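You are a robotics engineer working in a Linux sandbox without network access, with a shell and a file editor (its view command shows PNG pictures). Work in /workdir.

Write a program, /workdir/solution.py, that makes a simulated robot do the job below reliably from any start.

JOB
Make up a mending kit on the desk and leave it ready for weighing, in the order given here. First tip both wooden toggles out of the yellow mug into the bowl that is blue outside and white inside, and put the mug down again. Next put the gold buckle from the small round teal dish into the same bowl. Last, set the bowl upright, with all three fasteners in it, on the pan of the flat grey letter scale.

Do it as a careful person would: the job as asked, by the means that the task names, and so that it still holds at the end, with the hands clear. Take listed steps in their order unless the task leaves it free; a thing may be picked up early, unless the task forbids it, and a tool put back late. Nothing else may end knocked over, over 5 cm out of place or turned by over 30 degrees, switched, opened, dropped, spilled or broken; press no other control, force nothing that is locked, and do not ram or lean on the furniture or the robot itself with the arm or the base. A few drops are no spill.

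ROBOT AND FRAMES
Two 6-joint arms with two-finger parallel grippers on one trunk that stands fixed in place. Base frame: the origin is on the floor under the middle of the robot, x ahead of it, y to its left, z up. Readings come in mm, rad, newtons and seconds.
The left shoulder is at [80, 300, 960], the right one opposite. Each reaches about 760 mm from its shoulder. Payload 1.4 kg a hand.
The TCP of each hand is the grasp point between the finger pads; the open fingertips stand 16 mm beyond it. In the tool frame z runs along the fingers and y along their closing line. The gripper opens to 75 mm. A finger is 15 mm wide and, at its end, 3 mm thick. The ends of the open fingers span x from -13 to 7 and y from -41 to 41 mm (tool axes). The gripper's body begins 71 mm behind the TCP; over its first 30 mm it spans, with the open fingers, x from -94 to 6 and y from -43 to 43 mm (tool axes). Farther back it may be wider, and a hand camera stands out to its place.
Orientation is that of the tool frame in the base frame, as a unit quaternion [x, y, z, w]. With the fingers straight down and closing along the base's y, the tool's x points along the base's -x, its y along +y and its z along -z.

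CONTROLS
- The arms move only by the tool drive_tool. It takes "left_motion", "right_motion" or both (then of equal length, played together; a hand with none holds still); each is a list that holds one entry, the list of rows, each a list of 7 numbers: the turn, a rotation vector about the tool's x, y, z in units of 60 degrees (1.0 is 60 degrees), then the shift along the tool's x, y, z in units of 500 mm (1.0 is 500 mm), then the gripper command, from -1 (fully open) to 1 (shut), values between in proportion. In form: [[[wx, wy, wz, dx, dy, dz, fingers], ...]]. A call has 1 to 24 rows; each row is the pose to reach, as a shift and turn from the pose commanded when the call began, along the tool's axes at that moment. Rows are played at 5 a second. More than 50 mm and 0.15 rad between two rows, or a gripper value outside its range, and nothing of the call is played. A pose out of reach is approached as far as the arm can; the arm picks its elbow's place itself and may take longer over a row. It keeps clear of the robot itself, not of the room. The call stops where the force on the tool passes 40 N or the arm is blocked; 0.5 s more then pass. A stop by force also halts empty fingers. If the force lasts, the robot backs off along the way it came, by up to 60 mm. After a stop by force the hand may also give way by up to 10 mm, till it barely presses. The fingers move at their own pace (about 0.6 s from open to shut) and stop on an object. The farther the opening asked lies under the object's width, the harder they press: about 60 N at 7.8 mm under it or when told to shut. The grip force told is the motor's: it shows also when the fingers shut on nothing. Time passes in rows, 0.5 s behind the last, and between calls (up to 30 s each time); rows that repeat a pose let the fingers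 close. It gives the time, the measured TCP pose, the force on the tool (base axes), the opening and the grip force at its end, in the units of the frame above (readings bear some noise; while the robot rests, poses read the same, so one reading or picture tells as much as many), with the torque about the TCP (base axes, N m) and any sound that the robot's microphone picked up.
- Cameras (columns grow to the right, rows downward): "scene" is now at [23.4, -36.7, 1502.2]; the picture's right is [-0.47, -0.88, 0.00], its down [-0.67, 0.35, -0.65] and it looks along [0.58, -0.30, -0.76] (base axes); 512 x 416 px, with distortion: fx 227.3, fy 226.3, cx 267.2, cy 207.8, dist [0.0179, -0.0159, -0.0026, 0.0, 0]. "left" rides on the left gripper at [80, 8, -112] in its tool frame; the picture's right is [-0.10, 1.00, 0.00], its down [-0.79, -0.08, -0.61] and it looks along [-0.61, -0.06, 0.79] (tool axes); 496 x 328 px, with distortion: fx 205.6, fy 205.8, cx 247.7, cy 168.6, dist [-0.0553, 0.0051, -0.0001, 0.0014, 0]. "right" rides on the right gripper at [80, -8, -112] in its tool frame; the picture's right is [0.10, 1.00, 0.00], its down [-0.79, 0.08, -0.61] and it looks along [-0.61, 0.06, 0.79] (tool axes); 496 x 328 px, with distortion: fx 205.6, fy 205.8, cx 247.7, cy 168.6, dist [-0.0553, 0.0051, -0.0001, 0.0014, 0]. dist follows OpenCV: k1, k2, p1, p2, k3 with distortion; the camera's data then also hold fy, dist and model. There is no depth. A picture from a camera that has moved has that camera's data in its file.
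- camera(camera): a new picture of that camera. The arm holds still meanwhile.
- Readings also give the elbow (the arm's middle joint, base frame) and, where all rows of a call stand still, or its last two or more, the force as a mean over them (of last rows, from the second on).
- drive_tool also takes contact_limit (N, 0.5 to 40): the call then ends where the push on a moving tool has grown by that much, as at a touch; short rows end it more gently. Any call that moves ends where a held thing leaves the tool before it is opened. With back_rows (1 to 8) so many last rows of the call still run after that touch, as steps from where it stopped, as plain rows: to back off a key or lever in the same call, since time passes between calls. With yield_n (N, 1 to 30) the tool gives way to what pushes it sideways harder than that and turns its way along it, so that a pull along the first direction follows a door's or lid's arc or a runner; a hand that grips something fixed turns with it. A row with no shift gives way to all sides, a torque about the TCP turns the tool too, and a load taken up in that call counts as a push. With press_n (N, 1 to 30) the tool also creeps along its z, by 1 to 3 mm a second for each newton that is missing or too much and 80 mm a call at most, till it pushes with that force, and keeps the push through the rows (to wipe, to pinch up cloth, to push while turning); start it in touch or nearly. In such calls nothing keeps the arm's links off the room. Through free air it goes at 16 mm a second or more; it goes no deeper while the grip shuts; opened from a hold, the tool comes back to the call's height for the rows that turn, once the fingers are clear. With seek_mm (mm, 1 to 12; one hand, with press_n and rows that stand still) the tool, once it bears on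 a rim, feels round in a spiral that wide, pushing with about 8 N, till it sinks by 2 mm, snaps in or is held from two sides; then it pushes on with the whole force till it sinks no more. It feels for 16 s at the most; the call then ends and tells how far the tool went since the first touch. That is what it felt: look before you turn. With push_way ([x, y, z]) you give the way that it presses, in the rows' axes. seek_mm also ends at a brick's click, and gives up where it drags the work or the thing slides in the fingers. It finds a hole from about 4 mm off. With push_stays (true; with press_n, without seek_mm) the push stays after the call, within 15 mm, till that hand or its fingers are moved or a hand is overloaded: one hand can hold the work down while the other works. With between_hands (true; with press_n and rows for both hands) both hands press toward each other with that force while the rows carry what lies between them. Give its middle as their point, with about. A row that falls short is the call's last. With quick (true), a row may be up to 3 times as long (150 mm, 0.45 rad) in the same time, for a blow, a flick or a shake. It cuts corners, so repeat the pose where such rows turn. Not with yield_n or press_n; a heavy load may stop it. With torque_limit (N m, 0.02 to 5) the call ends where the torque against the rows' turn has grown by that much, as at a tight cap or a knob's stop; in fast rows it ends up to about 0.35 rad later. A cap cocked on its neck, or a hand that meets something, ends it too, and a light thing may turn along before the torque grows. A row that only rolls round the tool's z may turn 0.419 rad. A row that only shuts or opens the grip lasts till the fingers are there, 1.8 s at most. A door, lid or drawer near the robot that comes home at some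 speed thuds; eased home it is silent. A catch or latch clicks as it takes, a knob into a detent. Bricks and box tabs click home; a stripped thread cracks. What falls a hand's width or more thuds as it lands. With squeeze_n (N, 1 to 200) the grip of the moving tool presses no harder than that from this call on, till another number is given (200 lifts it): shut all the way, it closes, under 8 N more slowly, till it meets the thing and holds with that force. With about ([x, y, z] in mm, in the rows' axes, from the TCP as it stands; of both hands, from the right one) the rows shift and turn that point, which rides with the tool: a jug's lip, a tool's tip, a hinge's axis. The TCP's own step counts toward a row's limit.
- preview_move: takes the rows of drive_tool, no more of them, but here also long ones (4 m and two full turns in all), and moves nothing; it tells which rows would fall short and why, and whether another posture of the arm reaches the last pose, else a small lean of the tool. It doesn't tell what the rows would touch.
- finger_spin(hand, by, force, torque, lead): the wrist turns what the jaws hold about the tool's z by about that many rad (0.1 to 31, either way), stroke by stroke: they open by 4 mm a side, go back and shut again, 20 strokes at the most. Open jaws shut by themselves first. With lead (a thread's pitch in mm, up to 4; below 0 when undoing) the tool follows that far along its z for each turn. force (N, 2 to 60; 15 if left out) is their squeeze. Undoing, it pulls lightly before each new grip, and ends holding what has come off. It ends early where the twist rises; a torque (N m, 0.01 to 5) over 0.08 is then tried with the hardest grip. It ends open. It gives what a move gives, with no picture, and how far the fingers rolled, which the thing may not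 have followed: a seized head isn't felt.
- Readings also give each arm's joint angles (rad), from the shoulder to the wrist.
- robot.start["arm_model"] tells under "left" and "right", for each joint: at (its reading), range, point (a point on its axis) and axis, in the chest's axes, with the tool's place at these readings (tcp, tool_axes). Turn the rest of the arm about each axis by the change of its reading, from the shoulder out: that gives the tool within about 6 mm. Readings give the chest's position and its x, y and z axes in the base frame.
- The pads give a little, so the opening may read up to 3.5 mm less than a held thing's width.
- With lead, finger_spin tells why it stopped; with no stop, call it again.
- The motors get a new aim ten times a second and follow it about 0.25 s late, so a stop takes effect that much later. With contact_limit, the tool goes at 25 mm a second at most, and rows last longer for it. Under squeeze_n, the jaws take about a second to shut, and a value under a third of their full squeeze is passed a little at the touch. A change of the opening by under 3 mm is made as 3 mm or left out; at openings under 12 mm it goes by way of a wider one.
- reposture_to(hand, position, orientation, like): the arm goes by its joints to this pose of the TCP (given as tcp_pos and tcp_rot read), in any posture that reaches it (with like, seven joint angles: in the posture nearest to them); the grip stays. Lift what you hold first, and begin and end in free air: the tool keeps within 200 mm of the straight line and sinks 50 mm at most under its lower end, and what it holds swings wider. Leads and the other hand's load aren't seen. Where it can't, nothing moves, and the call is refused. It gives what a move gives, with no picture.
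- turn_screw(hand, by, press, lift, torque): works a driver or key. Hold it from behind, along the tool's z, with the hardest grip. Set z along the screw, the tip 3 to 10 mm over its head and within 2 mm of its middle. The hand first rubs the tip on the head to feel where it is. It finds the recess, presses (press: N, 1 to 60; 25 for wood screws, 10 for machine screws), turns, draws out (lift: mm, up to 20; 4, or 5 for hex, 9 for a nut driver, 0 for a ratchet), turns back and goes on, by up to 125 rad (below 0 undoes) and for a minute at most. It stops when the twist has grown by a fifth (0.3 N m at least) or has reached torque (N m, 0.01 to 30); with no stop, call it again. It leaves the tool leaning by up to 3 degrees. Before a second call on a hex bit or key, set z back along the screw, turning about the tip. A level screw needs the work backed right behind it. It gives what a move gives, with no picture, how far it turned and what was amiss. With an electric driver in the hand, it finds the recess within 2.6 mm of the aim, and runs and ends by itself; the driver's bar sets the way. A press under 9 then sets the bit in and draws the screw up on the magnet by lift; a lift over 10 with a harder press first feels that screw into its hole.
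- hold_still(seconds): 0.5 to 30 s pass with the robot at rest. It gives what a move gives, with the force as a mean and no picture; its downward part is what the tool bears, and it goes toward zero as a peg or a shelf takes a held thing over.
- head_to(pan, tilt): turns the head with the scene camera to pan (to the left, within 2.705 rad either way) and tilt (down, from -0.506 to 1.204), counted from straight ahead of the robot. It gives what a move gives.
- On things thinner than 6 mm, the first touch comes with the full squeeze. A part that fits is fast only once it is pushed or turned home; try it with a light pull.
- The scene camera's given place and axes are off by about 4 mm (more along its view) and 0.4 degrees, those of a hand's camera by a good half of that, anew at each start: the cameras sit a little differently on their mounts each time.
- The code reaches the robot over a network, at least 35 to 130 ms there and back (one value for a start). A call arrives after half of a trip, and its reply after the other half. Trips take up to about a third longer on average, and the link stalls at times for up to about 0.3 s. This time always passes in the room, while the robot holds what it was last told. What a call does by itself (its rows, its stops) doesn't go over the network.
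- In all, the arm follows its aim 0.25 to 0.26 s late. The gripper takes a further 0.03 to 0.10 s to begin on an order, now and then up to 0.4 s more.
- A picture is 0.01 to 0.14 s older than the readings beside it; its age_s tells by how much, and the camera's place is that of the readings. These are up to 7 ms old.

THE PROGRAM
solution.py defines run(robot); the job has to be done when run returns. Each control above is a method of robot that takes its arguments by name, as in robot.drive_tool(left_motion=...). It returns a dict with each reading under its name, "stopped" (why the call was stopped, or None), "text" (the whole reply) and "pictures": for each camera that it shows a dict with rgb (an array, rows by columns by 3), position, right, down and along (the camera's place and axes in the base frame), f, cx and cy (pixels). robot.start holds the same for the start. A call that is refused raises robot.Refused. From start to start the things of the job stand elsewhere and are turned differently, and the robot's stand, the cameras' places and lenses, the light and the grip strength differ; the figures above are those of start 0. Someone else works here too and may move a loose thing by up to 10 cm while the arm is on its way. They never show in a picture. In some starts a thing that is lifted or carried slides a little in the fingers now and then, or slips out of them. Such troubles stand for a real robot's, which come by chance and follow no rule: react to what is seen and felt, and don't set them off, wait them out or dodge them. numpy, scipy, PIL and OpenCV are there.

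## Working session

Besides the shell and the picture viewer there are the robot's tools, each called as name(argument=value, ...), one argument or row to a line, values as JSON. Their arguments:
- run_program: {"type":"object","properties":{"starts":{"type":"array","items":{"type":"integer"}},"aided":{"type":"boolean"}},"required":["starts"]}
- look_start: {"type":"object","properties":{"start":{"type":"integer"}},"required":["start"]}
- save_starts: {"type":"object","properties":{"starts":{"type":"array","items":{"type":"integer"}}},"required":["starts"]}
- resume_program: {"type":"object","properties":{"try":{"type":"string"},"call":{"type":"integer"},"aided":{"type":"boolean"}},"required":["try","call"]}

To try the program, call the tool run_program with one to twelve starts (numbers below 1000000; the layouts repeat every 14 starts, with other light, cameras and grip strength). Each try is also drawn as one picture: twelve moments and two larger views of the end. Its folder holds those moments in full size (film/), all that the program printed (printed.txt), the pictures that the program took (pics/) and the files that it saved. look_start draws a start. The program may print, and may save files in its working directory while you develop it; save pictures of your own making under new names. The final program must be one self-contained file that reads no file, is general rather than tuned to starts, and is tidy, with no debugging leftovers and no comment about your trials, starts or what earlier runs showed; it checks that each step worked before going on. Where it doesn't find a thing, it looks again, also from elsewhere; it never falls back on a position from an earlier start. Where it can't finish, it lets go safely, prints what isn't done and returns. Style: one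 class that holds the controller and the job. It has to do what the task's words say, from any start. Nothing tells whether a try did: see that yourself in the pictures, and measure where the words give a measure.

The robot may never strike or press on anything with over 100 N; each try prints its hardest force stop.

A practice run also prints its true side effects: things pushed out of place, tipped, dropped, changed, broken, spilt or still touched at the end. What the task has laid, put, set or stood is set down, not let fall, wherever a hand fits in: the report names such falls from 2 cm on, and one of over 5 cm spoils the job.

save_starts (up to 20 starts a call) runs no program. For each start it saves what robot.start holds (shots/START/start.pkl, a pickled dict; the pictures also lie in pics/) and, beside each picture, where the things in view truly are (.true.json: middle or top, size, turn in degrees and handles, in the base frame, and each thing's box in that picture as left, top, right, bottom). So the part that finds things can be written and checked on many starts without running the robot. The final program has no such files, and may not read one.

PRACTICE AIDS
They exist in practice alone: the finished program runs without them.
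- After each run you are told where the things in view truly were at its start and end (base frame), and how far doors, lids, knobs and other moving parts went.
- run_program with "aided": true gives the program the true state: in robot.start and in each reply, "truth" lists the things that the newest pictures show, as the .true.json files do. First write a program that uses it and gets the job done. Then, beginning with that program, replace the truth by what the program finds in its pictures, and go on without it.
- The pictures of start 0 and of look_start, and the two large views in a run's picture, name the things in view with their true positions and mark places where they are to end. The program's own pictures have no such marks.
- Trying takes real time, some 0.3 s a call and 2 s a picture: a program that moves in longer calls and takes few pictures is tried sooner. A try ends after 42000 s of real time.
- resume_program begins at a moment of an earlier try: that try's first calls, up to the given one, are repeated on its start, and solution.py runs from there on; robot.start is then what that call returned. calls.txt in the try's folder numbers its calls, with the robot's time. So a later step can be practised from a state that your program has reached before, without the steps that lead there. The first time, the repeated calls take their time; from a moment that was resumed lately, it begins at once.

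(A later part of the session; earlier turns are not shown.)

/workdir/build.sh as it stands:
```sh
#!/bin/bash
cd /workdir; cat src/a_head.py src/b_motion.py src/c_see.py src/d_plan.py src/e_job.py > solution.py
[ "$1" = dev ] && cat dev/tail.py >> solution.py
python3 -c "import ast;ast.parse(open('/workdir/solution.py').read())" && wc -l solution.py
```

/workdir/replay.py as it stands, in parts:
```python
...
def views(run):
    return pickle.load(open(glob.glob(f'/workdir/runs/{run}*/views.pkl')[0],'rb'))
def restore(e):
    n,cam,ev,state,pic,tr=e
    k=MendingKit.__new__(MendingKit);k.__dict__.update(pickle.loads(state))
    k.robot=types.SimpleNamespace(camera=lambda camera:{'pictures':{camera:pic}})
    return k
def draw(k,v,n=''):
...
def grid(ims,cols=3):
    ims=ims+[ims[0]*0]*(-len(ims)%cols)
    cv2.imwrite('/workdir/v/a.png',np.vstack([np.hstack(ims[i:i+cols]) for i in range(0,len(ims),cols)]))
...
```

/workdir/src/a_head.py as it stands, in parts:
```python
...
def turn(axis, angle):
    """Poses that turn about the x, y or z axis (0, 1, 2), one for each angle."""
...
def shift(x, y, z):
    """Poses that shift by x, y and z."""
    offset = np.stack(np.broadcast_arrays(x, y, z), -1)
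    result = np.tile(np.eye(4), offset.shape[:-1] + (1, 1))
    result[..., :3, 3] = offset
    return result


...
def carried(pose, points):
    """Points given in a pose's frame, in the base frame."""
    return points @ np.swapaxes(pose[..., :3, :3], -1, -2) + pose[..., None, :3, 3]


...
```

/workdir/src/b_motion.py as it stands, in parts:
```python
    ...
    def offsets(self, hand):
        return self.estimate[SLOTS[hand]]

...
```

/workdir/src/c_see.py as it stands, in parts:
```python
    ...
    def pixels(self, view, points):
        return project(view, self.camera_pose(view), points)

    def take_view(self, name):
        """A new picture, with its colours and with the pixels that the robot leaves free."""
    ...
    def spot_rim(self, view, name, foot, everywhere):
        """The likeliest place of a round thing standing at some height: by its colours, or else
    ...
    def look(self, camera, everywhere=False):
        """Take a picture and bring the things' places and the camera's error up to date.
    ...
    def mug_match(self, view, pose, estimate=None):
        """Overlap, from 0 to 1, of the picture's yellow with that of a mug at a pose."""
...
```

```bash
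cd /workdir && ls runs; ls runs/012_start113; for r in 012_start113 012_start117; do echo == $r; cat runs/$r/log.txt | cut -c1-220; cat runs/$r/printed.txt; done
```

```text
002_start10
003_start10
004_start10
004_start3
005_start13
005_start6
006_start8
007_start3
007_start4
007_start8
008_start3
008_start4
009_start4
010_start4
010_start6
010_start8
011_start8
012_start112
012_start113
012_start114
012_start117
012_start119
012_start121
013_start112
014_start113
015_start113
016_start113
017_start113
018_start119
calls.txt
film.png
log.pkl
log.txt
printed.txt
solution.py
views.pkl
== 012_start113
#1 look scene: mug[-1. 10.]+4deg bowl[-4.  7.] dish[-6.  8.] scale[ 1. 11.] (scale 0.95) (mugness 0.75)
PICK mug t 0.0
#4 look right: mug[-0.  7.]+1deg bowl[-2.  3.] (mugness 0.88) (match 0.94)
#5 settle right [-0.7  0.3 -3. ] -> [-0.5 -0.1 -1.8] in 1 tcp [ 537. -255.  868.]
#7 look right: (match 0.92)
#9 fingers right 46 -> 46.0 err [-0.5 -0.1 -1.8] -> [-0.5 -0.4 -1.8] F [2.5, 0.4, -2.7]
#10 settle right [-0.7 -0.2  1.1] -> [-0.7 -0.2  1.1] in 0 tcp [ 566. -228.  827.]
#11 fingers right 0 -> 13.8 err [-0.7 -0.2  1.1] -> [-0.2  0.2  1.3] F [-4.3, 0.3, 0.7]
  INHAND #12 mug tilt-off 1 loc [-6. -7. 46.] w 13.8
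#12 settle right [ 1.3  0.6 -1.6] -> [ 1.3  0.6 -1.6] in 0 tcp [ 568. -227.  849.]
  offsets right [ 1.2  0.6  0.4 -1.5  0.6  0.2] lean 55 w 13.8
#14 settle right [ 1.1 -0.3  4.6] -> [ 0.6  0.3 -0.3] in 2 tcp [409.  -3. 945.]
#17 look scene: bowl[-3.  3.] dish[-5.  5.] scale[4. 8.] (scale 0.70)
  INHAND #23 mug tilt-off 1 loc [-9. -6. 46.] w 13.8
#24 settle right [2.4 0.3 3.4] -> [2.4 0.3 3.4] in 0 tcp [ 569. -227.  831.]
#26 fingers right 26 -> 25.8 err [-1.1  0.9  2.1] -> [-1.2  0.8  3. ] F [-0.3, 0.5, 0.1]
#27 fingers right 46 -> 45.8 err [-1.2  0.8  3. ] -> [-1.2  0.8  3. ] F [0.0, 0.4, 0.4]
#30 look right: mug[-3.  6.]+3deg bowl[-3.  5.] dish[-5.  3.] buckle[-5.  5.]-178deg (buckle 0.78) (mugness 0.77) (match 0.91)
  contents [0.99, 0.5] 0.0 [[6.0, -21.0]] False
#32 look right: mug[-2.  6.]+3deg bowl[-3.  6.] dish[-4.  4.] (buckle 0.35) (mugness 0.94) (match 0.94)
  contents [0.99, 0.54, 0.22] 0.08905484 [[8.0, -20.0], [-10.0, -31.0]] False
PICK buckle t 60.5
#37 look left: dish[1. 2.] buckle[2. 1.]+178deg (buckle 0.72) (match 0.04)
#38 settle left [-1.1  1.2 -0.1] -> [-1.1  1.2 -0.1] in 0 tcp [343. 105. 845.]
#39 look left: dish[1. 1.] buckle[1. 1.]+178deg (buckle 0.86) (mugness 0.00) (match 0.00)
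#41 fingers left 46 -> 46.0 err [-1.1  1.5 -4. ] -> [-1.   1.4 -3.9] F [2.6, -0.6, -0.9]
#42 settle left [-0.6 -0.   0.5] -> [-0.6 -0.   0.5] in 0 tcp [343. 104. 788.]
#45 fingers left 0 -> 23.2 err [-0.3 -0.  10.8] -> [-1.5  0.5 10.9] F [0.8, 0.3, 8.4]
  INHAND #46 buckle tilt-off -1 loc [-1.  2. 20.] w 23.2
#46 settle left [-1.2  0.5 -1.2] -> [-1.2  0.5 -1.2] in 0 tcp [342. 105. 809.]
  offsets left [-1.  -1.  -0.  -0.4 -1.3  1.2] lean 1 w 23.2
  STOP 47 clock: 88.5 | left_tcp_pos: [459.0, -68.4, 866.6] | left_tcp_rot: [0.344, 0.916, -0.088, 0.188] | left_wrist_force: [2.0, -1.6, 0.5] | left_wrist_torque: [0.11, 0.05, 0.04] | left_gripper_width: 0.0 | left_gras
LET GO 47
#48 fingers left 0 -> 0.0 err [0. 0. 0.] -> [0.4 0.4 0.1] F [0.5, 0.3, 0.5]
#49 fingers left 46 -> 45.8 err [0.4 0.4 0.1] -> [0.4 0.4 0.1] F [0.0, -0.6, 0.2]
#53 look scene: mug[1. 3.]+9deg bowl[-0.  2.] dish[-2.  3.] scale[7. 3.] (scale 0.95) (mugness 0.82)
#56 look right: mug[1. 2.]+0deg bowl[-1.  4.] dish[-2.  1.] (buckle 0.25) (mugness 0.76) (match 0.90)
  contents [0.99, 0.95, 0.21] 172.63719 [[1.0, -33.0], [13.0, -15.0]] True
PICK bowl t 102.7
#61 look left: mug[ 1. -2.]+5deg bowl[ 5. -2.] (buckle 0.27) (mugness 0.67) (match 0.69)
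#62 settle left [-0.5  0.4 -2.4] -> [-0.1  0.4 -0.6] in 1 tcp [475.  -8. 860.]
#64 look left: bowl[ 6. -1.] (buckle 0.38) (match 0.39)
#66 fingers left 46 -> 45.8 err [-1.1 -0.3 -0.3] -> [-0.8 -0.1 -0.3] F [2.1, -0.1, -0.2]
#67 settle left [0.1 0.  0.4] -> [0.1 0.  0.4] in 0 tcp [500. -36. 812.]
  MOVED #68 bowl [ 4. -2.  5.] tcp-to-it 72
#68 fingers left 0 -> 11.5 err [0.1 0.  0.4] -> [-1.   1.3 -3.6] F [-3.3, 2.3, 0.8]
  INHAND #69 bowl tilt-off 8 loc [ 25. -64.  23.] w 11.5
#69 settle left [-2.6  2.8 -8.7] -> [ 0.1  0.3 -0.2] in 1 tcp [500. -36. 837.]
  offsets left [-0.9 -0.6  0.3 -0.8 -2.   0.3] lean 48 w 11.5
#71 settle left [-1.5  3.1  0.3] -> [-1.4 -0.3  0.4] in 1 tcp [689.  80. 852.]
#73 look left: (buckle 0.00)
#74 look scene: mug[ 3. -1.]+9deg dish[2. 1.] scale[10. -2.] (scale 0.83) (mugness 0.83)
#76 settle left [-1.5  0.2  2.9] -> [-1.5  0.2  2.9] in 0 tcp [692.  75. 835.]
#78 fingers left 24 -> 23.2 err [-3.4  0.9  0.6] -> [-1.8  0.9  2.7] F [0.4, 0.7, -0.2]
#79 fingers left 46 -> 46.2 err [-1.8  0.9  2.7] -> [-3.   2.   1.2] F [3.8, -1.6, -0.6]
#82 look left: mug[ 4. -1.]+1deg bowl[ 7. -4.] (buckle 0.00) (mugness 0.85) (match 0.88)
#83 look scene: mug[ 4. -1.]+9deg dish[3. 1.] scale[10. -2.] (scale 0.80) (mugness 0.82)
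END t 154.4 calls 83
Trouble: the left arm stopped: stopped in row 18 (left hand): the held thing left the tool; the commanded pose is now the measured one
The mending kit stands on the scale.
== 012_start117
#1 look scene: mug[13. -2.]-36deg bowl[10. -2.] dish[ 6. -1.] scale[17. -2.] (scale 0.93) (mugness 0.85)
PICK mug t 0.0
#4 look right: mug[7. 1.]-1deg (mugness 0.79) (match 0.90)
#5 settle right [-0.4  0.5 -3.4] -> [0.5 0.1 0.3] in 2 tcp [ 562. -342.  870.]
#8 look right: (match 0.91)
#10 fingers right 46 -> 46.0 err [0.5 0.1 0.3] -> [1.6 0.3 1.3] F [-0.2, 0.6, -2.6]
#11 settle right [0.4 0.  3.3] -> [ 0.6 -0.4  1.7] in 1 tcp [ 594. -317.  828.]
  MOVED #13 mug [6. 0. 1.] tcp-to-it 48
#13 fingers right 0 -> 14.0 err [ 0.6 -0.4  1.7] -> [ 0.3 -0.4  0.9] F [-4.5, -0.6, 0.8]
  INHAND #14 mug tilt-off 11 loc [ 0.  0. 47.] w 14.0
#14 settle right [ 0.   0.8 -3. ] -> [ 0.   0.8 -3. ] in 0 tcp [ 594. -316.  848.]
  offsets right [-0.8  0.5  0.2 -0.3 -1.3  2.9] lean 55 w 14.0
#16 settle right [ 1.6  0.5 -1.3] -> [-0.7 -0.5 -0. ] in 2 tcp [443. -46. 946.]
#19 look scene: bowl[ 5. -0.] dish[2. 1.]
  INHAND #25 mug tilt-off 17 loc [ 4.  1. 52.] w 13.2
  INHAND #26 mug tilt-off 12 loc [ 3. -0. 51.] w 13.2
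#26 settle right [12.   0.1 20.7] -> [10.9 -0.5 17.2] in 4 tcp [ 604. -317.  845.]
  INHAND #31 mug tilt-off -1 loc [-15.   0.  53.] w 13.6
#32 fingers right 26 -> 25.6 err [ 6.3 -6.8  2.1] -> [-13.6  -2.9 -28.1] F [0.8, -1.2, 2.1]
#33 fingers right 46 -> 45.6 err [-13.6  -2.9 -28.1] -> [-19.   -0.3 -33.1] F [-0.8, -0.7, 1.3]
#36 look right: mug[-5.  5.]+3deg bowl[0. 7.] dish[0. 6.] buckle[0. 7.]-180deg (buckle 0.80) (mugness 0.89) (match 0.90)
  contents [1.0, 0.99, 0.01] 0.0 [[-15.0, -9.0], [-5.0, 4.0]] False
PICK buckle t 61.5
#38 look right: dish[-3.  3.] buckle[-2.  5.]-180deg (buckle 0.76) (match 0.00)
#39 settle right [-0.1 -0.4  0.8] -> [-0.1 -0.4  0.8] in 0 tcp [374.  30. 846.]
#40 look right: bowl[-1.  4.] dish[-4.  3.] buckle[-4.  4.]-180deg (buckle 0.84) (mugness 0.00) (match 0.00)
#42 fingers right 46 -> 45.6 err [-2.  -1.9 -2.9] -> [-2.3 -2.3 -2.9] F [-2.0, -1.8, -0.7]
#43 settle right [0.7 1.4 1.8] -> [ 0.2  0.8 -1.4] in 2 tcp [373.  31. 786.]
#48 fingers right 0 -> 23.2 err [ 0.3  0.4 10.5] -> [-0.4  2.1 10.4] F [-1.6, -1.9, 4.9]
  INHAND #49 buckle tilt-off 1 loc [-4. -3. 19.] w 23.2
#49 settle right [-2.6 -1.  -5.9] -> [ 1.2 -0.1 -1.2] in 1 tcp [374.  30. 808.]
  offsets right [-0.4 -0.6  0.9  0.9  0.2  1.8] lean 0 w 23.2
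  STOP 51 clock: 87.9 | left_tcp_pos: [298.7, 243.7, 884.9] | left_tcp_rot: [0.001, 1.0, -0.004, 0.0] | left_wrist_force: [0.0, -0.4, -0.3] | left_wrist_torque: [0.03, 0.02, 0.03] | left_gripper_width: 75.0 | left_grasp_
LET GO 51
#52 fingers right 0 -> 0.0 err [0. 0. 0.] -> [-0.   0.1  0.1] F [-0.2, 1.1, 0.2]
#53 fingers right 46 -> 45.6 err [-0.   0.1  0.1] -> [-0.1  0.3  0.1] F [-0.9, -0.3, -0.7]
#57 look scene: mug[-2.  4.]+35deg bowl[-2.  4.] dish[-4.  5.] scale[1. 3.] (scale 0.89) (mugness 0.82)
#60 look right: mug[-2.  4.]+3deg bowl[-1.  5.] dish[-3.  3.] (buckle 0.25) (mugness 0.90) (match 0.90)
  contents [1.0, 0.51, 0.41] 234.55429 [[-13.0, -5.0], [-5.0, -14.0]] True
PICK bowl t 101.4
#62 look right: mug[-2.  4.]+3deg bowl[-1.  4.] dish[-4.  2.] (buckle 0.24) (mugness 0.91) (match 0.91)
#63 settle right [-0.2 -0.4 -1.1] -> [-0.2 -0.4 -1.1] in 0 tcp [ 447. -223.  859.]
#64 look right: bowl[-2.  4.] (buckle 0.24) (match 0.82)
#66 fingers right 46 -> 45.6 err [ 0.1 -0.1 -0. ] -> [ 0.5 -0.2  0.5] F [2.8, 1.1, -0.5]
#67 settle right [-0.5 -0.5  0.9] -> [-0.5 -0.5  0.9] in 0 tcp [ 479. -207.  813.]
  MOVED #68 bowl [11.  2.  6.] tcp-to-it 71
  MOVED #68 buckle [ 17. -12.   1.] tcp-to-it 85
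#68 fingers right 0 -> 10.6 err [-0.5 -0.5  0.9] -> [-3.2 -3.  -4.4] F [-1.8, -0.5, 0.5]
  INHAND #69 bowl tilt-off 11 loc [10. 62. 32.] w 10.6
#69 settle right [-2.2 -1.7 -4. ] -> [-1.1 -0.5 -1.9] in 1 tcp [ 478. -207.  835.]
  offsets right [-0.1 -0.9  1.7  0.5 -0.2  1.9] lean 48 w 10.6
#72 settle right [-1.7 -1.5  0.9] -> [-0.4 -0.6 -1.4] in 1 tcp [ 707. -142.  851.]
#74 look right: (buckle 0.27)
#75 look scene: dish[-4.  3.] scale[ 3. -1.] (scale 0.73) (mugness 0.87)
#77 settle right [1.6 2.  0.9] -> [1.6 2.  0.9] in 0 tcp [ 714. -145.  833.]
  MOVED #79 buckle [-3.  3. -5.] tcp-to-it 90
#79 fingers right 22 -> 22.4 err [2.6 3.2 3.2] -> [4.1 5.1 5.5] F [0.0, 0.4, 0.7]
#80 fingers right 46 -> 46.2 err [4.1 5.1 5.5] -> [3.5 4.5 4.8] F [-3.7, -1.1, -0.1]
#83 look right: bowl[0. 3.] (buckle 0.00) (mugness 0.00) (match 0.00)
#84 look scene: mug[-1.  2.]+3deg dish[-3.  2.] scale[ 6. -2.] (scale 0.75) (mugness 0.87)
END t 148.1 calls 84
Trouble: the right arm stopped: stopped in row 15 (right hand): the held thing left the tool; the commanded pose is now the measured one
The mending kit stands on the scale.
```

```bash
cd /workdir && cat t_mock.py replay.py t_hand.py mk_resume.py
```

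```text
# kinematic dry run: perfect robot, perfect sight; checks planning code paths
import sys,pickle,time,numpy as np,cv2,types
exec(''.join(open(f'src/{f}.py').read() for f in('a_head','b_motion','c_see','d_plan','e_job')))
from truth import truth
np.set_printoptions(precision=0,suppress=True,linewidth=200)
class Mock:
    Refused=type('Refused',(Exception,),{})
    def __init__(s,d): s.start=d;s.r={k:v for k,v in d.items() if k!='pictures'};s.n=0;s.rows=0;s.worst=1e9
    def drive_tool(s,**kw):
        for h in HANDS:
            if h+'_motion' in kw:
                rows=np.array(kw[h+'_motion'][0]);assert 1<=len(rows)<=24
                T0=pose_from(Rotation.from_quat(s.r[h+'_tcp_rot']),s.r[h+'_tcp_pos']) if not hasattr(s,h) else getattr(s,h)
                for r in rows:
                    T=T0@pose_from(Rotation.from_rotvec(r[:3]*rad(60)),r[3:6]*500);q=joints_for(h,T)
                    q=q+s.k.sag(h,q,s.k.held[h]); s.trace.append((h,q,s.k.held[h]))
                setattr(s,h,T);T=tool_at(h,q);s.r=dict(s.r);s.r[h+'_tcp_pos']=T[:3,3];s.r[h+'_tcp_rot']=Rotation.from_matrix(T[:3,:3]).as_quat()
                s.r[h+'_gripper_width']=max((1-rows[-1,6])*37.5,13);s.n+=1;s.rows+=len(rows)
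        s.r['stopped']=None;s.r['text']='';return s.r
class K(MendingKit):
    def look(s,camera,everywhere=False): return dict(name=camera,seen=['mug','bowl','dish','scale','buckle'])
    def bowl_contents(s,v): return [np.array([10.,0,0]),np.array([0,12.,0])],True
    def pick_up(s,n,p):
        h=MendingKit.pick_up(s,n,p);s.o+=f' {n}:{h}';return h
    def travel(s,h,g):
        s.robot.trace.clear();MendingKit.travel(s,h,g)
        tr=s.robot.trace;gap=min(s.clearance(h,q,l) for h,q,l in tr[3:]) if len(tr)>3 else 99;m=min(s.margin(h,q,l) for h,q,l in tr)
        top=max([(tool_at(h,q)@l[1])[2,3] for h,q,l in tr if l]+[0])
        s.o+=f' [{gap:.0f},{np.degrees(m):.0f}'+(f',z{top-760:.0f}' if top else '')+']'
def kit(s):
    d=pickle.load(open(f'shots/{s}/start.pkl','rb'));t=truth(s);R=Mock(d);R.trace=[]
    k=K(R);R.k=k;k.o=''
    k.things=dict(mug=shift(*t['mug'],DESK)@turn(2,t['yaw']),bowl=shift(*t['bowl'],DESK),dish=shift(*t['dish'],DESK),scale=shift(*t['scale'],778)@turn(2,t['yaw']+np.pi/2))
    b=t['all']['belt buckle'];k.things['buckle']=shift(*b['centre'][:2],764)@turn(2,rad(b['yaw']));return k
if __name__=='__main__':
  for s in range(14):
    k=kit(s);t0=time.time();k.run();print(s,k.o,k.robot.n,k.robot.rows,f'{time.time()-t0:.1f}s')
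import sys,pickle,time,numpy as np,cv2,types,glob
exec(''.join(open(f'/workdir/src/{f}.py').read() for f in('a_head','b_motion','c_see','d_plan','e_job')))
np.set_printoptions(precision=1,suppress=True,linewidth=200)
def views(run):
    return pickle.load(open(glob.glob(f'/workdir/runs/{run}*/views.pkl')[0],'rb'))
def restore(e):
    n,cam,ev,state,pic,tr=e
    k=MendingKit.__new__(MendingKit);k.__dict__.update(pickle.loads(state))
    k.robot=types.SimpleNamespace(camera=lambda camera:{'pictures':{camera:pic}})
    return k
def draw(k,v,n=''):
    im=(v['rgb'][:,:,::-1]*(.6+.4*v['free'][...,None])).astype(np.uint8).copy()
    T=dict(k.things)
    for h in HANDS:
        if k.held[h]:T[k.held[h][0]]=k.held_pose(h)
    for name,p in T.items():
        pts=ring(*RIMS[name],36) if name in RIMS else np.array([(x,y,0) for x in np.linspace(-110,110,12) for y in(-85,85)]+[(x,y,0) for y in np.linspace(-85,85,10) for x in(-110,110)]) if name=='scale' else np.array([(x,y,3) for x in(-16,16) for y in(-12,12)])
        for q in k.pixels(v,carried(p,pts)):cv2.circle(im,tuple(int(round(a)) for a in q),1,(0,255,0) if name in v.get('seen',[]) else (0,0,255),-1)
    cv2.putText(im,str(n),(4,16),0,.5,(0,255,255),1)
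    return cv2.copyMakeBorder(im,0,416-im.shape[0],0,512-im.shape[1],cv2.BORDER_CONSTANT)
def grid(ims,cols=3):
    ims=ims+[ims[0]*0]*(-len(ims)%cols)
    cv2.imwrite('/workdir/v/a.png',np.vstack([np.hstack(ims[i:i+cols]) for i in range(0,len(ims),cols)]))
if __name__=='__main__':
    ims=[]
    for arg in sys.argv[1:]:
        run,ns=arg.split(':')
        for e in views(run):
            if str(e[0]) in ns.split(','):
                k=restore(e);v=k.look(e[1],e[2]);print(run,e[0],v['seen']);ims.append(draw(k,v,f'{run} {e[0]}'))
    grid(ims)
from replay import *
N = {'mug': 'mug', 'bowl': 'cereal bowl', 'buckle': 'belt buckle'}
run,name,a,b=sys.argv[1],sys.argv[2],int(sys.argv[3]),int(sys.argv[4])
L=pickle.load(open(glob.glob(f'/workdir/runs/{run}*/log.pkl')[0],'rb'))
for i,(n,kw,r) in enumerate(L,1):
    if a<=i<=b and n=='drive_tool':
        h='left' if 'left_motion' in kw else 'right'
        t={x['name']:x for x in r.get('truth') or []}.get(N[name])
        T=pose_from(Rotation.from_quat(r[h+'_tcp_rot']),r[h+'_tcp_pos'])
        print(i,len(kw[h+'_motion'][0]),'t',r['clock'],'tcp',T[:3,3].round(),'w',r[h+'_gripper_width'],'g',r[h+'_grasp_force'],'loc',np.linalg.solve(T,np.r_[t['centre'],1])[:3] if t else None,'z',t and t['centre'][2],'tilt',t and t['tilt'],(r['stopped'] or '')[:17])
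import sys,subprocess,base64,zlib,textwrap
from replay import views
run,call,body=sys.argv[1],int(sys.argv[2]),open(sys.argv[3]).read()
subprocess.run(['./build.sh','dev'])
st={str(e[0]):e[3] for e in views(run) if e[0]==call}
s=open('solution.py').read()
s=s.replace("""    k = _Dev(_Spy(robot))
    try: k.run()
""",f"""    import base64, zlib
    k = _Dev.__new__(_Dev); k.__dict__.update(_pk.loads(zlib.decompress(base64.b64decode({base64.b64encode(zlib.compress(st[str(call)]))!r})))); k.robot = _Spy(robot)
    try:
"""+textwrap.indent(body,' '*8))
open('solution.py','w').write(s)
```

```bash
cd /workdir && cut -c1-200 runs/012_start119/log.txt | head -40; ls runs/012_start119 runs/018_start119 | head -30; echo; cut -c1-200 runs/012_start121/log.txt | tail -42
```

```text
#1 look scene: mug[-6.  1.]+6deg bowl[-3. -2.] dish[-3. -1.] scale[-2. -3.] (scale 0.94) (mugness 0.81)
PICK mug t 0.0
#4 look right: mug[-14.  -2.]+150deg bowl[-9. -4.] (mugness 0.91) (match 0.91)
LET GO 4
#5 fingers right 46 -> 46.0 err [-0.3  0.9  2.7] -> [-0.3  1.1  2.7] F [-6.9, -1.8, -0.9]
#9 look scene: mug[-14.  -1.]+6deg bowl[-9. -4.] dish[-9. -2.] scale[-10.  -4.] (scale 0.93) (mugness 0.80)
#12 look left: bowl[-8. -6.] (mugness 0.63) (match 0.69)
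  contents [0.0] 0.0 [] False
#14 look left: bowl[-10.  -3.] dish[-8. -3.] (buckle 0.45) (mugness 0.00) (match 0.27)
  contents [0.0] 0.0 [] False
#17 look left: mug[-13.  -3.]+6deg bowl[-10.  -2.] (mugness 0.89) (match 0.87)
  contents [0.0] 0.0 [] False
PICK mug t 27.8
#22 look right: mug[-12.  -1.]-2deg bowl[-8. -1.] (mugness 0.89) (match 0.91)
#23 settle right [-1.8  0.6 -5.1] -> [-0.3 -0.4 -0.1] in 1 tcp [ 587. -199.  870.]
#25 look right: (match 0.69)
#26 look scene: mug[-13.  -2.]+2deg bowl[-9. -4.] dish[-9. -2.] scale[-7. -7.] (scale 0.93) (mugness 0.84)
#28 fingers right 46 -> 46.0 err [ 0.4 -0.4  5.4] -> [ 0.3 -0.6  4.8] F [-5.3, 2.1, 0.7]
#29 settle right [ 0.8 -1.6  4.1] -> [ 1.6 -0.4  0.7] in 1 tcp [ 619. -172.  827.]
  MOVED #31 mug [11. -5.  1.] tcp-to-it 62
#31 fingers right 0 -> 13.9 err [ 1.6 -0.4  0.7] -> [1.1 0.4 0.4] F [-1.0, -0.3, 0.7]
  INHAND #32 mug tilt-off 1 loc [-13. -19.  58.] w 13.9
#32 settle right [-1.6  0.8 -7. ] -> [-0.7 -0.2 -0.1] in 1 tcp [ 616. -171.  851.]
  offsets right [ 0.6  1.8  0.4  3.3  0.9 -2.6] lean 55 w 13.9
  STOP 34 clock: 55.2 | left_tcp_pos: [395.0, 259.5, 881.7] | left_tcp_rot: [0.064, 0.998, 0.001, 0.003] | left_wrist_force: [0.0, -0.5, -0.4] | left_wrist_torque: [-0.03, 0.0, 0.01] | left_gripper_wi
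  INHAND #34 mug tilt-off 62 loc [146. -33.  66.] w 0.0
LET GO 34
#35 fingers right 0 -> 0.0 err [0. 0. 0.] -> [ 0.1 -0.2 -0. ] F [-0.1, 0.1, -0.2]
#36 fingers right 46 -> 46.4 err [ 0.1 -0.2 -0. ] -> [ 0.2 -0.3 -0.1] F [-1.5, -0.7, 0.5]
#40 look scene: bowl[-9. -4.] dish[-9. -2.] scale[-7. -4.] (scale 0.94) (mugness 0.01)
#41 look left: bowl[-10.  -5.] dish[-11.  -3.] buckle[-11.  -5.]-179deg (buckle 0.74) (mugness 0.03) (match 0.02)
#42 look right: bowl[-11.  -4.] (mugness 0.00) (match 0.00)
#44 look scene: bowl[-8. -5.] dish[-9. -3.] scale[-7. -7.] (scale 0.93) (mugness 0.00)
#46 look scene: bowl[-4. -1.] dish[-5. -1.] scale[-2. -0.] (scale 0.92) (mugness 0.25)
#48 look scene: bowl[-3. -2.] dish[-4. -1.] scale[-2. -3.] (scale 0.94) (mugness 0.00)
#50 look scene: bowl[-2. -1.] dish[-3. -1.] scale[ 1. -0.] (scale 0.95) (mugness 0.00)
#54 look scene: bowl[-3. -2.] dish[-4. -1.] scale[-2. -0.] (scale 0.94) (mugness 0.00)
#55 look left: bowl[-4. -1.] dish[-5.  1.] buckle[-5. -1.]-179deg (buckle 0.71) (mugness 0.07) (match 0.07)
#60 look scene: bowl[-4. -1.] dish[-5. -1.] scale[-2. -0.] (scale 0.94) (mugness 0.00)
#61 look right: bowl[-4.  0.] dish[-4. -2.] buckle[-4.  1.]-175deg (buckle 0.56) (mugness 0.00) (match 0.00)
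runs/012_start119:
calls.txt
film.png
log.pkl
log.txt
printed.txt
solution.py

runs/018_start119:
calls.txt
creep.png
film
film.png
pics
printed.txt
solution.py

#66 look scene: bowl[367. -24.] dish[6. 0.] (mugness 0.45)
LET GO 66
#67 fingers left 46 -> 46.1 err [ 1.9 -2.   3.3] -> [ 2.2 -2.1  3.6] F [0.5, -1.6, 0.6]
#71 look scene: mug[7. 3.]+5deg bowl[ 6. -0.] dish[5. 0.] scale[11. -0.] (scale 0.90) (mugness 0.77)
#74 look right: bowl[7. 2.] dish[ 5. -1.] (buckle 0.28) (mugness 0.86) (match 0.87)
#75 look scene: bowl[6. 0.] dish[6. 0.] scale[11. -0.] (scale 0.87) (mugness 0.00)
PICK bowl t 126.6
#80 look left: (mugness 0.62) (match 0.30)
#81 look scene: dish[5. 0.] (mugness 0.66)
#83 look left: (mugness 0.62) (match 0.29)
#84 look scene: mug[6. 3.]+8deg dish[5. 0.] (mugness 0.67)
#86 look left: mug[6. 3.]+13deg (mugness 0.61) (match 0.62)
#87 look scene: bowl[ 299. -108.] dish[5. 1.] (mugness 0.66)
#92 look right: (mugness 0.02) (match 0.00)
#93 look scene: mug[7. 3.]+5deg bowl[ 7. -0.] dish[5. 0.] scale[11.  3.] (scale 0.86) (mugness 0.78)
LET GO 93
#94 fingers right 46 -> 46.1 err [0.6 1.3 2.6] -> [1.5 1.4 3.3] F [-7.6, -2.6, -2.1]
#98 look scene: mug[7. 3.]+6deg bowl[7. 0.] dish[5. 1.] scale[11.  3.] (scale 0.90) (mugness 0.77)
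#101 look right: mug[6. 3.]+6deg bowl[8. 2.] dish[ 6. -1.] (buckle 0.28) (mugness 0.85) (match 0.86)
#102 look scene: bowl[6. 0.] dish[5. 0.] scale[11. -0.] (scale 0.86) (mugness 0.00)
PICK bowl t 165.1
#107 look left: (mugness 0.56) (match 0.54)
#108 look scene: bowl[362. -29.] dish[5. 0.] scale[-797. -701.] (scale 0.62) (mugness 0.65)
LET GO 108
#109 fingers left 46 -> 46.1 err [ 0.7 -2.4 -2.4] -> [ 0.6 -2.5 -2.4] F [-3.3, 3.6, -1.3]
#113 look scene: mug[7. 3.]+6deg bowl[7. 0.] dish[5. 0.] scale[11.  3.] (scale 0.89) (mugness 0.77)
#116 look right: bowl[7. 1.] dish[ 6. -1.] (buckle 0.28) (mugness 0.85) (match 0.84)
#117 look scene: bowl[6. 0.] dish[ 5. -0.] scale[11. -0.] (scale 0.86) (mugness 0.00)
PICK bowl t 188.1
#122 look left: (mugness 0.55) (match 0.52)
#123 look scene: mug[6. 4.]+9deg bowl[354. -24.] dish[5. 0.] (mugness 0.64)
LET GO 123
#124 fingers left 46 -> 46.1 err [ 0.8 -1.2 -5.8] -> [ 0.4 -0.9 -7.6] F [2.3, -1.9, -0.8]
#128 look scene: mug[7. 4.]+9deg bowl[7. 0.] dish[5. 0.] scale[11.  3.] (scale 0.89) (mugness 0.77)
#131 look right: mug[6. 3.]+6deg bowl[7. 2.] dish[ 5. -1.] (buckle 0.27) (mugness 0.84) (match 0.86)
#132 look scene: bowl[6. 0.] dish[ 5. -0.] scale[11. -0.] (scale 0.85) (mugness 0.00)
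PICK bowl t 210.9
#137 look left: (mugness 0.61) (match 0.55)
#138 look scene: bowl[365. -28.] dish[5. 0.] (mugness 0.68)
LET GO 138
#139 fingers left 46 -> 46.1 err [ 0.9 -1.6  0. ] -> [ 0.9 -1.6  0. ] F [-0.5, 0.0, 0.1]
END t 229.0 calls 142
```

```bash
cd /workdir && ls runs/018_start119/pics | head -40; python3 replay.py 012_start113:4,7 012_start117:4,8 012_start112:4,7,8 010_start4:4,5,6,7,8,9
```

```text
043_right.json
043_right.png
046_right.json
046_right.png
048_right.json
048_right.png
012_start113 4 ['mug', 'bowl']
012_start113 7 []
012_start117 4 ['mug']
012_start117 8 []
012_start112 4 ['mug']
012_start112 7 []
010_start4 6 ['mug']
010_start4 9 []
```

View /workdir/v/a.png

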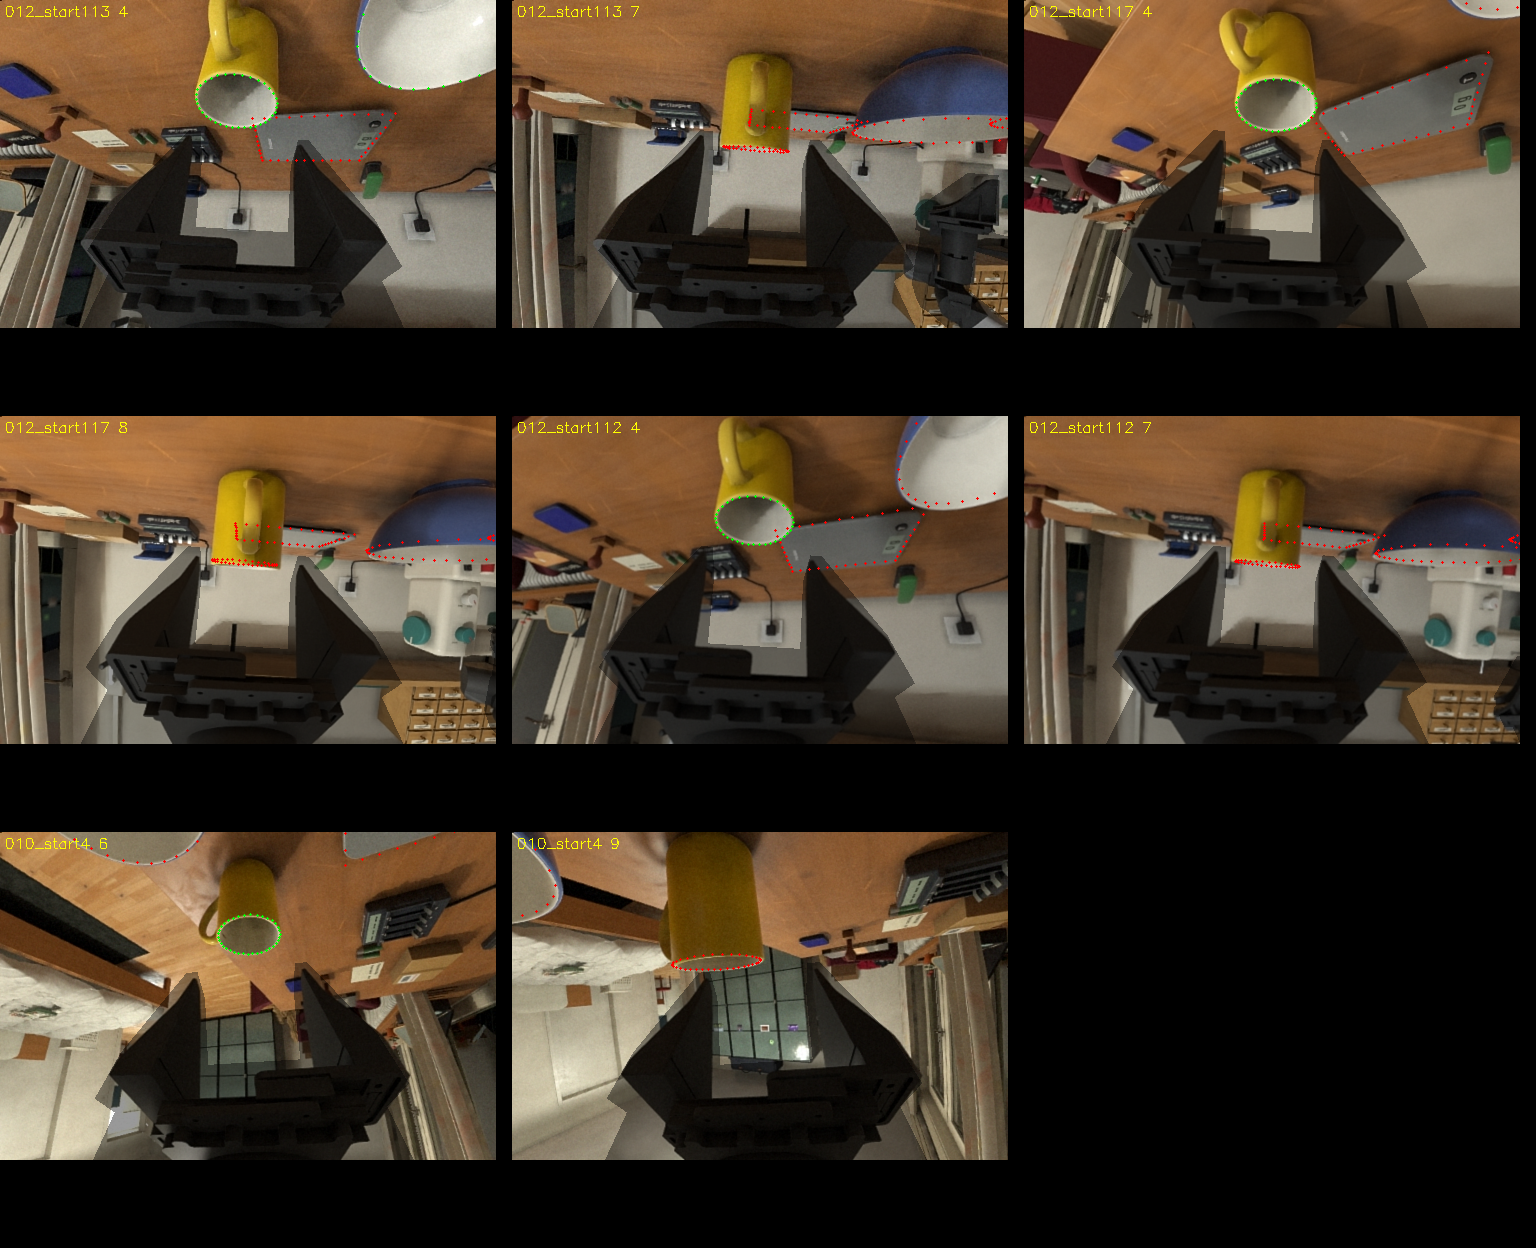

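```bash
cd /workdir && python3 replay.py 012_start121:65,66,83,86,108,71
```

```text
012_start121 65 []
012_start121 66 ['bowl', 'dish']
012_start121 71 ['mug', 'bowl', 'dish', 'scale']
012_start121 83 []
012_start121 86 ['mug']
012_start121 108 ['bowl', 'dish', 'scale']
```

View /workdir/v/a.png

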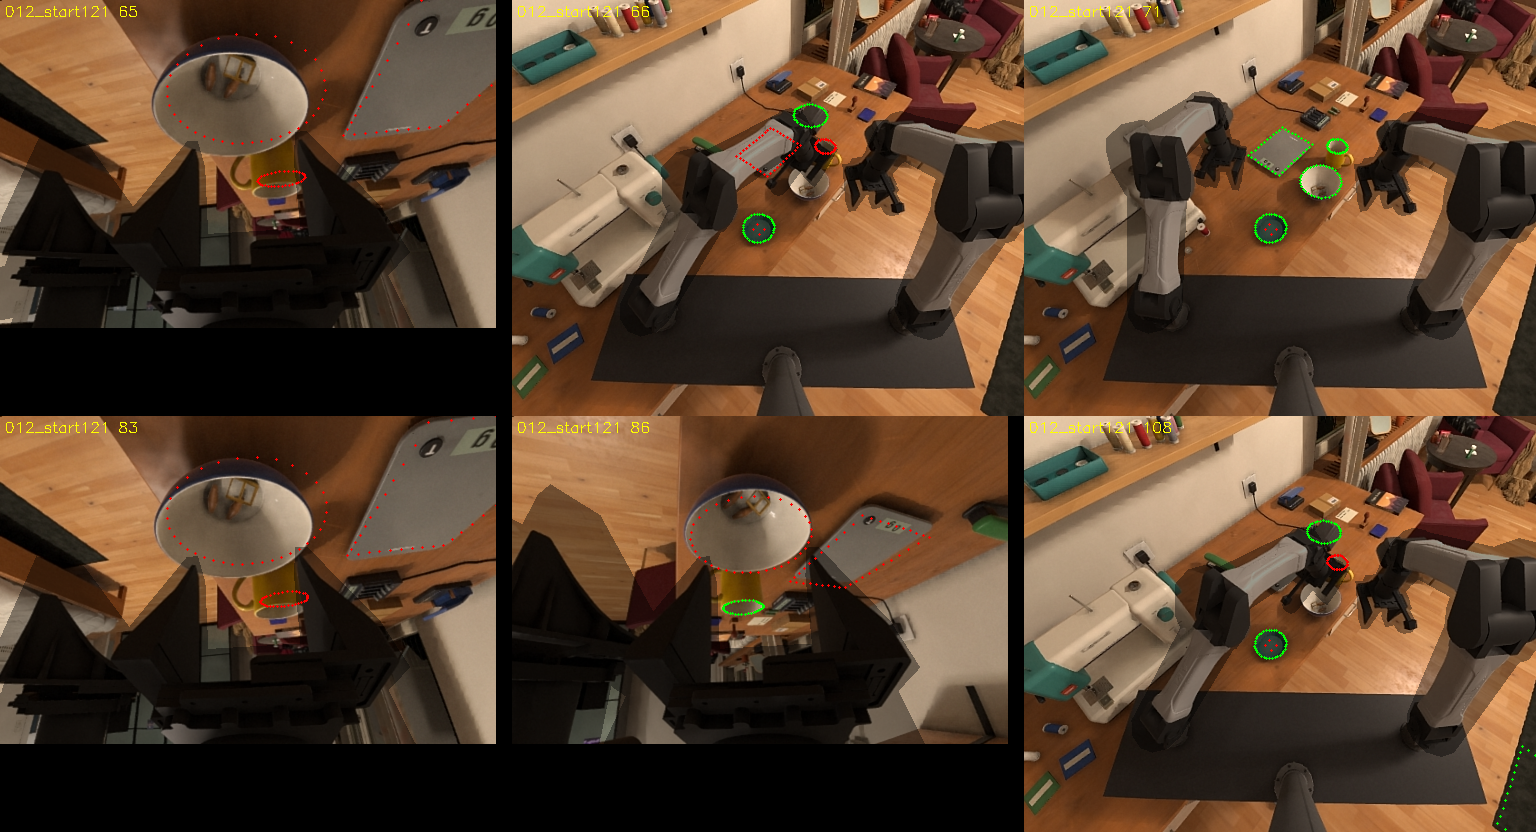

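```bash
cd /workdir && cat > t_dbg.py <<'E'
from replay import *
e=[e for e in views('012_start121') if e[0]==65][0]
k=restore(e);v=k.take_view('left')
print({n:k.spot_rim(v,n,DESK,False) for n in RIMS},k.things['bowl'][:3,3],np.degrees(k.offsets('left')),np.degrees(np.sqrt(np.diag(k.covariance)[6:12])))
s=v['smooth'];red,blue=(np.log((s[...,i]+6)/(s[...,1]+6)) for i in (0,2))
w=(red > 0.25) & (red < 0.75) & (blue < -0.3) & (blue > -0.9)
print('wood',np.median(red[w]),np.median(blue[w]))
for x,y in((230,140),(170,100),(295,100),(200,70),(430,60),(330,30),(80,100)):print(x,y,s[y,x].round(),red[y,x].round(2),blue[y,x].round(2),v['plain'][y,x])
ims=[cv2.cvtColor((np.clip(v[n],0,1)*255).astype(np.uint8),cv2.COLOR_GRAY2BGR) for n in('plain','wood','blue')]
grid(ims)
E
python3 t_dbg.py
```

```text
{'mug': array([531.2, -68.9]), 'bowl': array([642. ,  29.5]), 'dish': array([350.2,  81.8])} [522.  -90.5 760. ] [0. 0. 0. 0. 0. 0.] [1.3 1.1 1.3 2.5 2.2 3.5]
wood 0.404546 -0.5072597
230 140 [99. 82. 63.] 0.17 -0.25 0.7381569
170 100 [106.  87.  65.] 0.18 -0.27 0.65917945
295 100 [186. 165. 139.] 0.12 -0.16 1.0
200 70 [63. 51. 38.] 0.19 -0.25 0.6060809
430 60 [103.  93.  80.] 0.09 -0.14 1.0
330 30 [71. 40. 19.] 0.52 -0.61 0.0
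80 100 [190. 134.  82.] 0.34 -0.46 0.0
```

View /workdir/v/a.png

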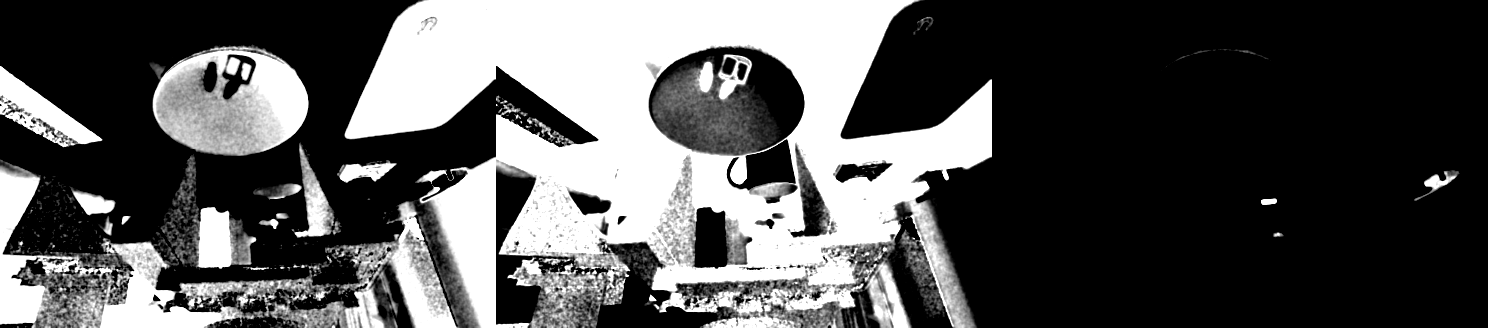

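```bash
cd /workdir && python3 - <<'E'
from replay import *
ims=[cv2.imread(f'runs/018_start119/pics/{n}_right.png') for n in('043','046')]
ims=[cv2.copyMakeBorder(im,0,416-im.shape[0],0,512-im.shape[1],cv2.BORDER_CONSTANT) for im in ims]
for run,ns in(('012_start113',(64,73)),('012_start117',(64,74))):
    for e in views(run):
        if e[0] in ns:
            k=restore(e);v=k.look(e[1],e[2]);ims.append(draw(k,v,f'{run} {e[0]}'))
grid([i[:328] for i in ims])
E
```

```text
(no output)
```

View /workdir/v/a.png

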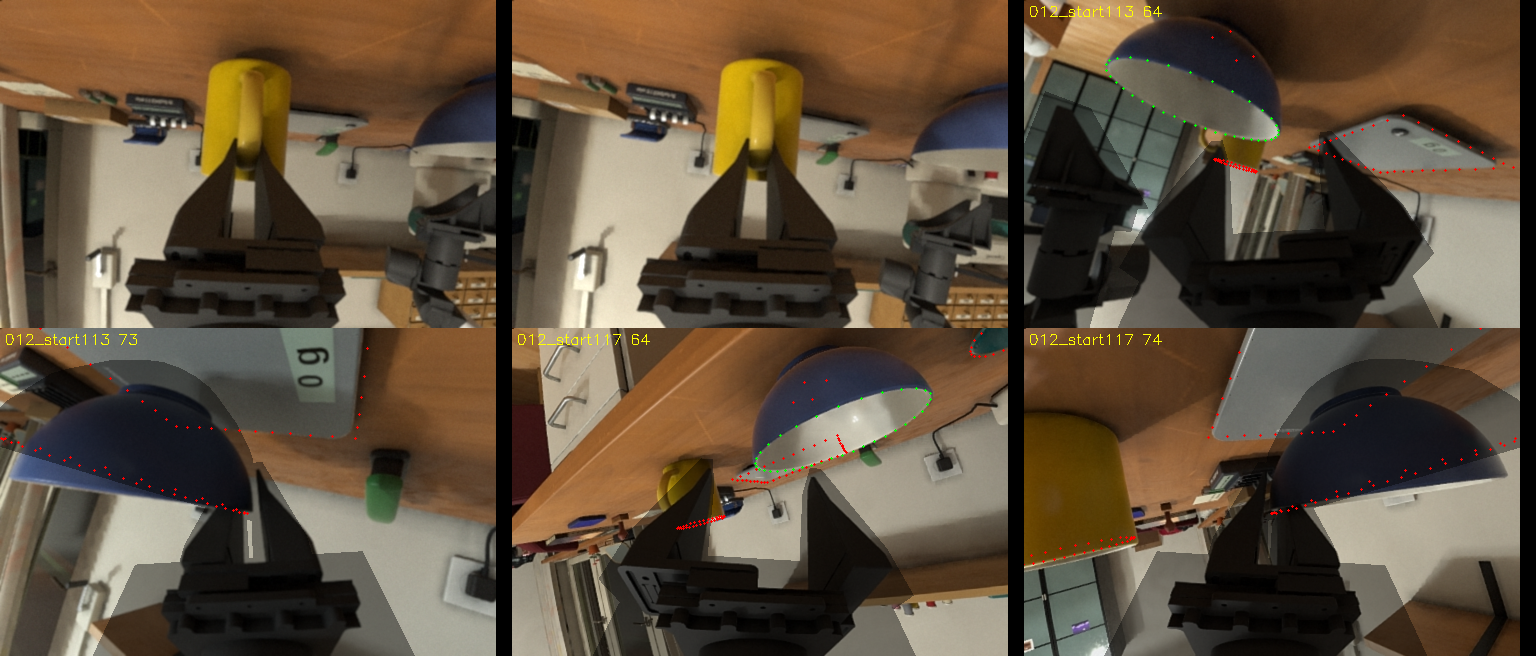

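```bash
cd /workdir && cat > t_yaw.py <<'E'
from replay import *
import os
ims=[]
for d in sorted(glob.glob('runs/*/views.pkl')):
    run=d.split('/')[1]
    if run<sys.argv[1]: continue
    for e in views(run)[:2]:
        try: k=restore(e);v=k.look(e[1],e[2])
        except Exception as x: print(run,x);continue
        if 'mug' not in v['seen']: continue
        t={x['name']:x for x in e[5]}['mug'];m=shift(*k.things['mug'][:3,3])@turn(2,rad(t['yaw']))
        s=np.array([k.mug_match(v,m@turn(2,rad(y))) for y in range(-180,180,15)])
        print(run,e[1],' '.join('%2d'%x for x in 100*(s.max()-s)),'max %.2f'%s.max())
        c=k.pixels(v,carried(m,np.array([[10,0,50.]])))[0];h=24 if e[1]=='scene' else 80
        M=np.array([[80/h,0,80-c[0]*80/h],[0,80/h,80-c[1]*80/h]])
        ims.append(np.vstack([cv2.warpAffine(a,M,(160,160)) for a in(v['rgb'][:,:,::-1].copy(),cv2.cvtColor((v['yellow']*255).astype(np.uint8),cv2.COLOR_GRAY2BGR))]))
grid(ims,8)
E
python3 t_yaw.py 010
```

```text
010_start4 scene 19 20 19 18 17 13  9  8  8  7  6  9  0  0  8  9  9 10  8  8  8  9 12 17 max 0.77
010_start4 left 18 18 17 12  6  6  9 15 14 13 14 13  0  4  3  3  3  3  3  3  9 13 16 17 max 0.86
010_start6 scene  4  6 10 14 17 17 17 15 13  7  3  3  0  2 10 14 15 16 17 14 11  6  4  4 max 0.80
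010_start6 left 14 15 20 23 25 26 27 27 22 14 14 12  0 15 20 20 19 19 18 14 14 14 14 14 max 0.94
010_start8 scene 21 23 23 23 22 21 16 13 12 12 11  9  0  2 12 13 13 16 14 13 12 13 14 18 max 0.79
010_start8 right  4  4  6 12 16 19 21 21 21 19 10  5  0 11 19 21 21 19 17 13  6  4  4  4 max 0.93
012_start112 scene 20 21 22 21 20 17 13 11 10 10  9 10  0  1 11 12 12 14 12 11 10 11 13 17 max 0.79
012_start112 right  8  8 12 17 20 22 23 23 23 18 12  9  0 16 20 22 22 21 18 14  9  8  8  8 max 0.92
012_start113 scene 22 23 24 24 23 21 16 13 13 13 11  9  0  3 13 14 14 16 14 13 13 13 14 18 max 0.81
012_start113 right  4  5  7 13 17 19 21 22 22 20 10  5  0 12 20 23 23 21 18 13  6  5  4  4 max 0.93
012_start114 scene 21 23 24 24 23 21 18 13 12 12 12  8  0  5 12 15 16 16 15 13 12 13 14 17 max 0.81
012_start114 right  2  2  3  8 14 17 20 21 22 21 15  9  0 12 20 21 20 19 16 13  7  3  2  2 max 0.90
012_start117 scene 16 18 19 17 17 13  6  2  1  0  0  0  0  0  3  6  7  7  3  1  1  1  4 11 max 0.83
012_start117 right 15 17 22 25 27 28 28 28 24 18 17 15  0 17 21 21 21 21 19 15 14 14 14 14 max 0.90
012_start121 scene 21 22 22 21 20 17 13 12 12 11  9 10  0  2 11 13 13 15 13 12 12 12 15 19 max 0.75
012_start121 right  3  4  8 13 17 19 20 20 19 14  8  6  0 11 17 19 19 18 15 12  5  3  3  3 max 0.92
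```

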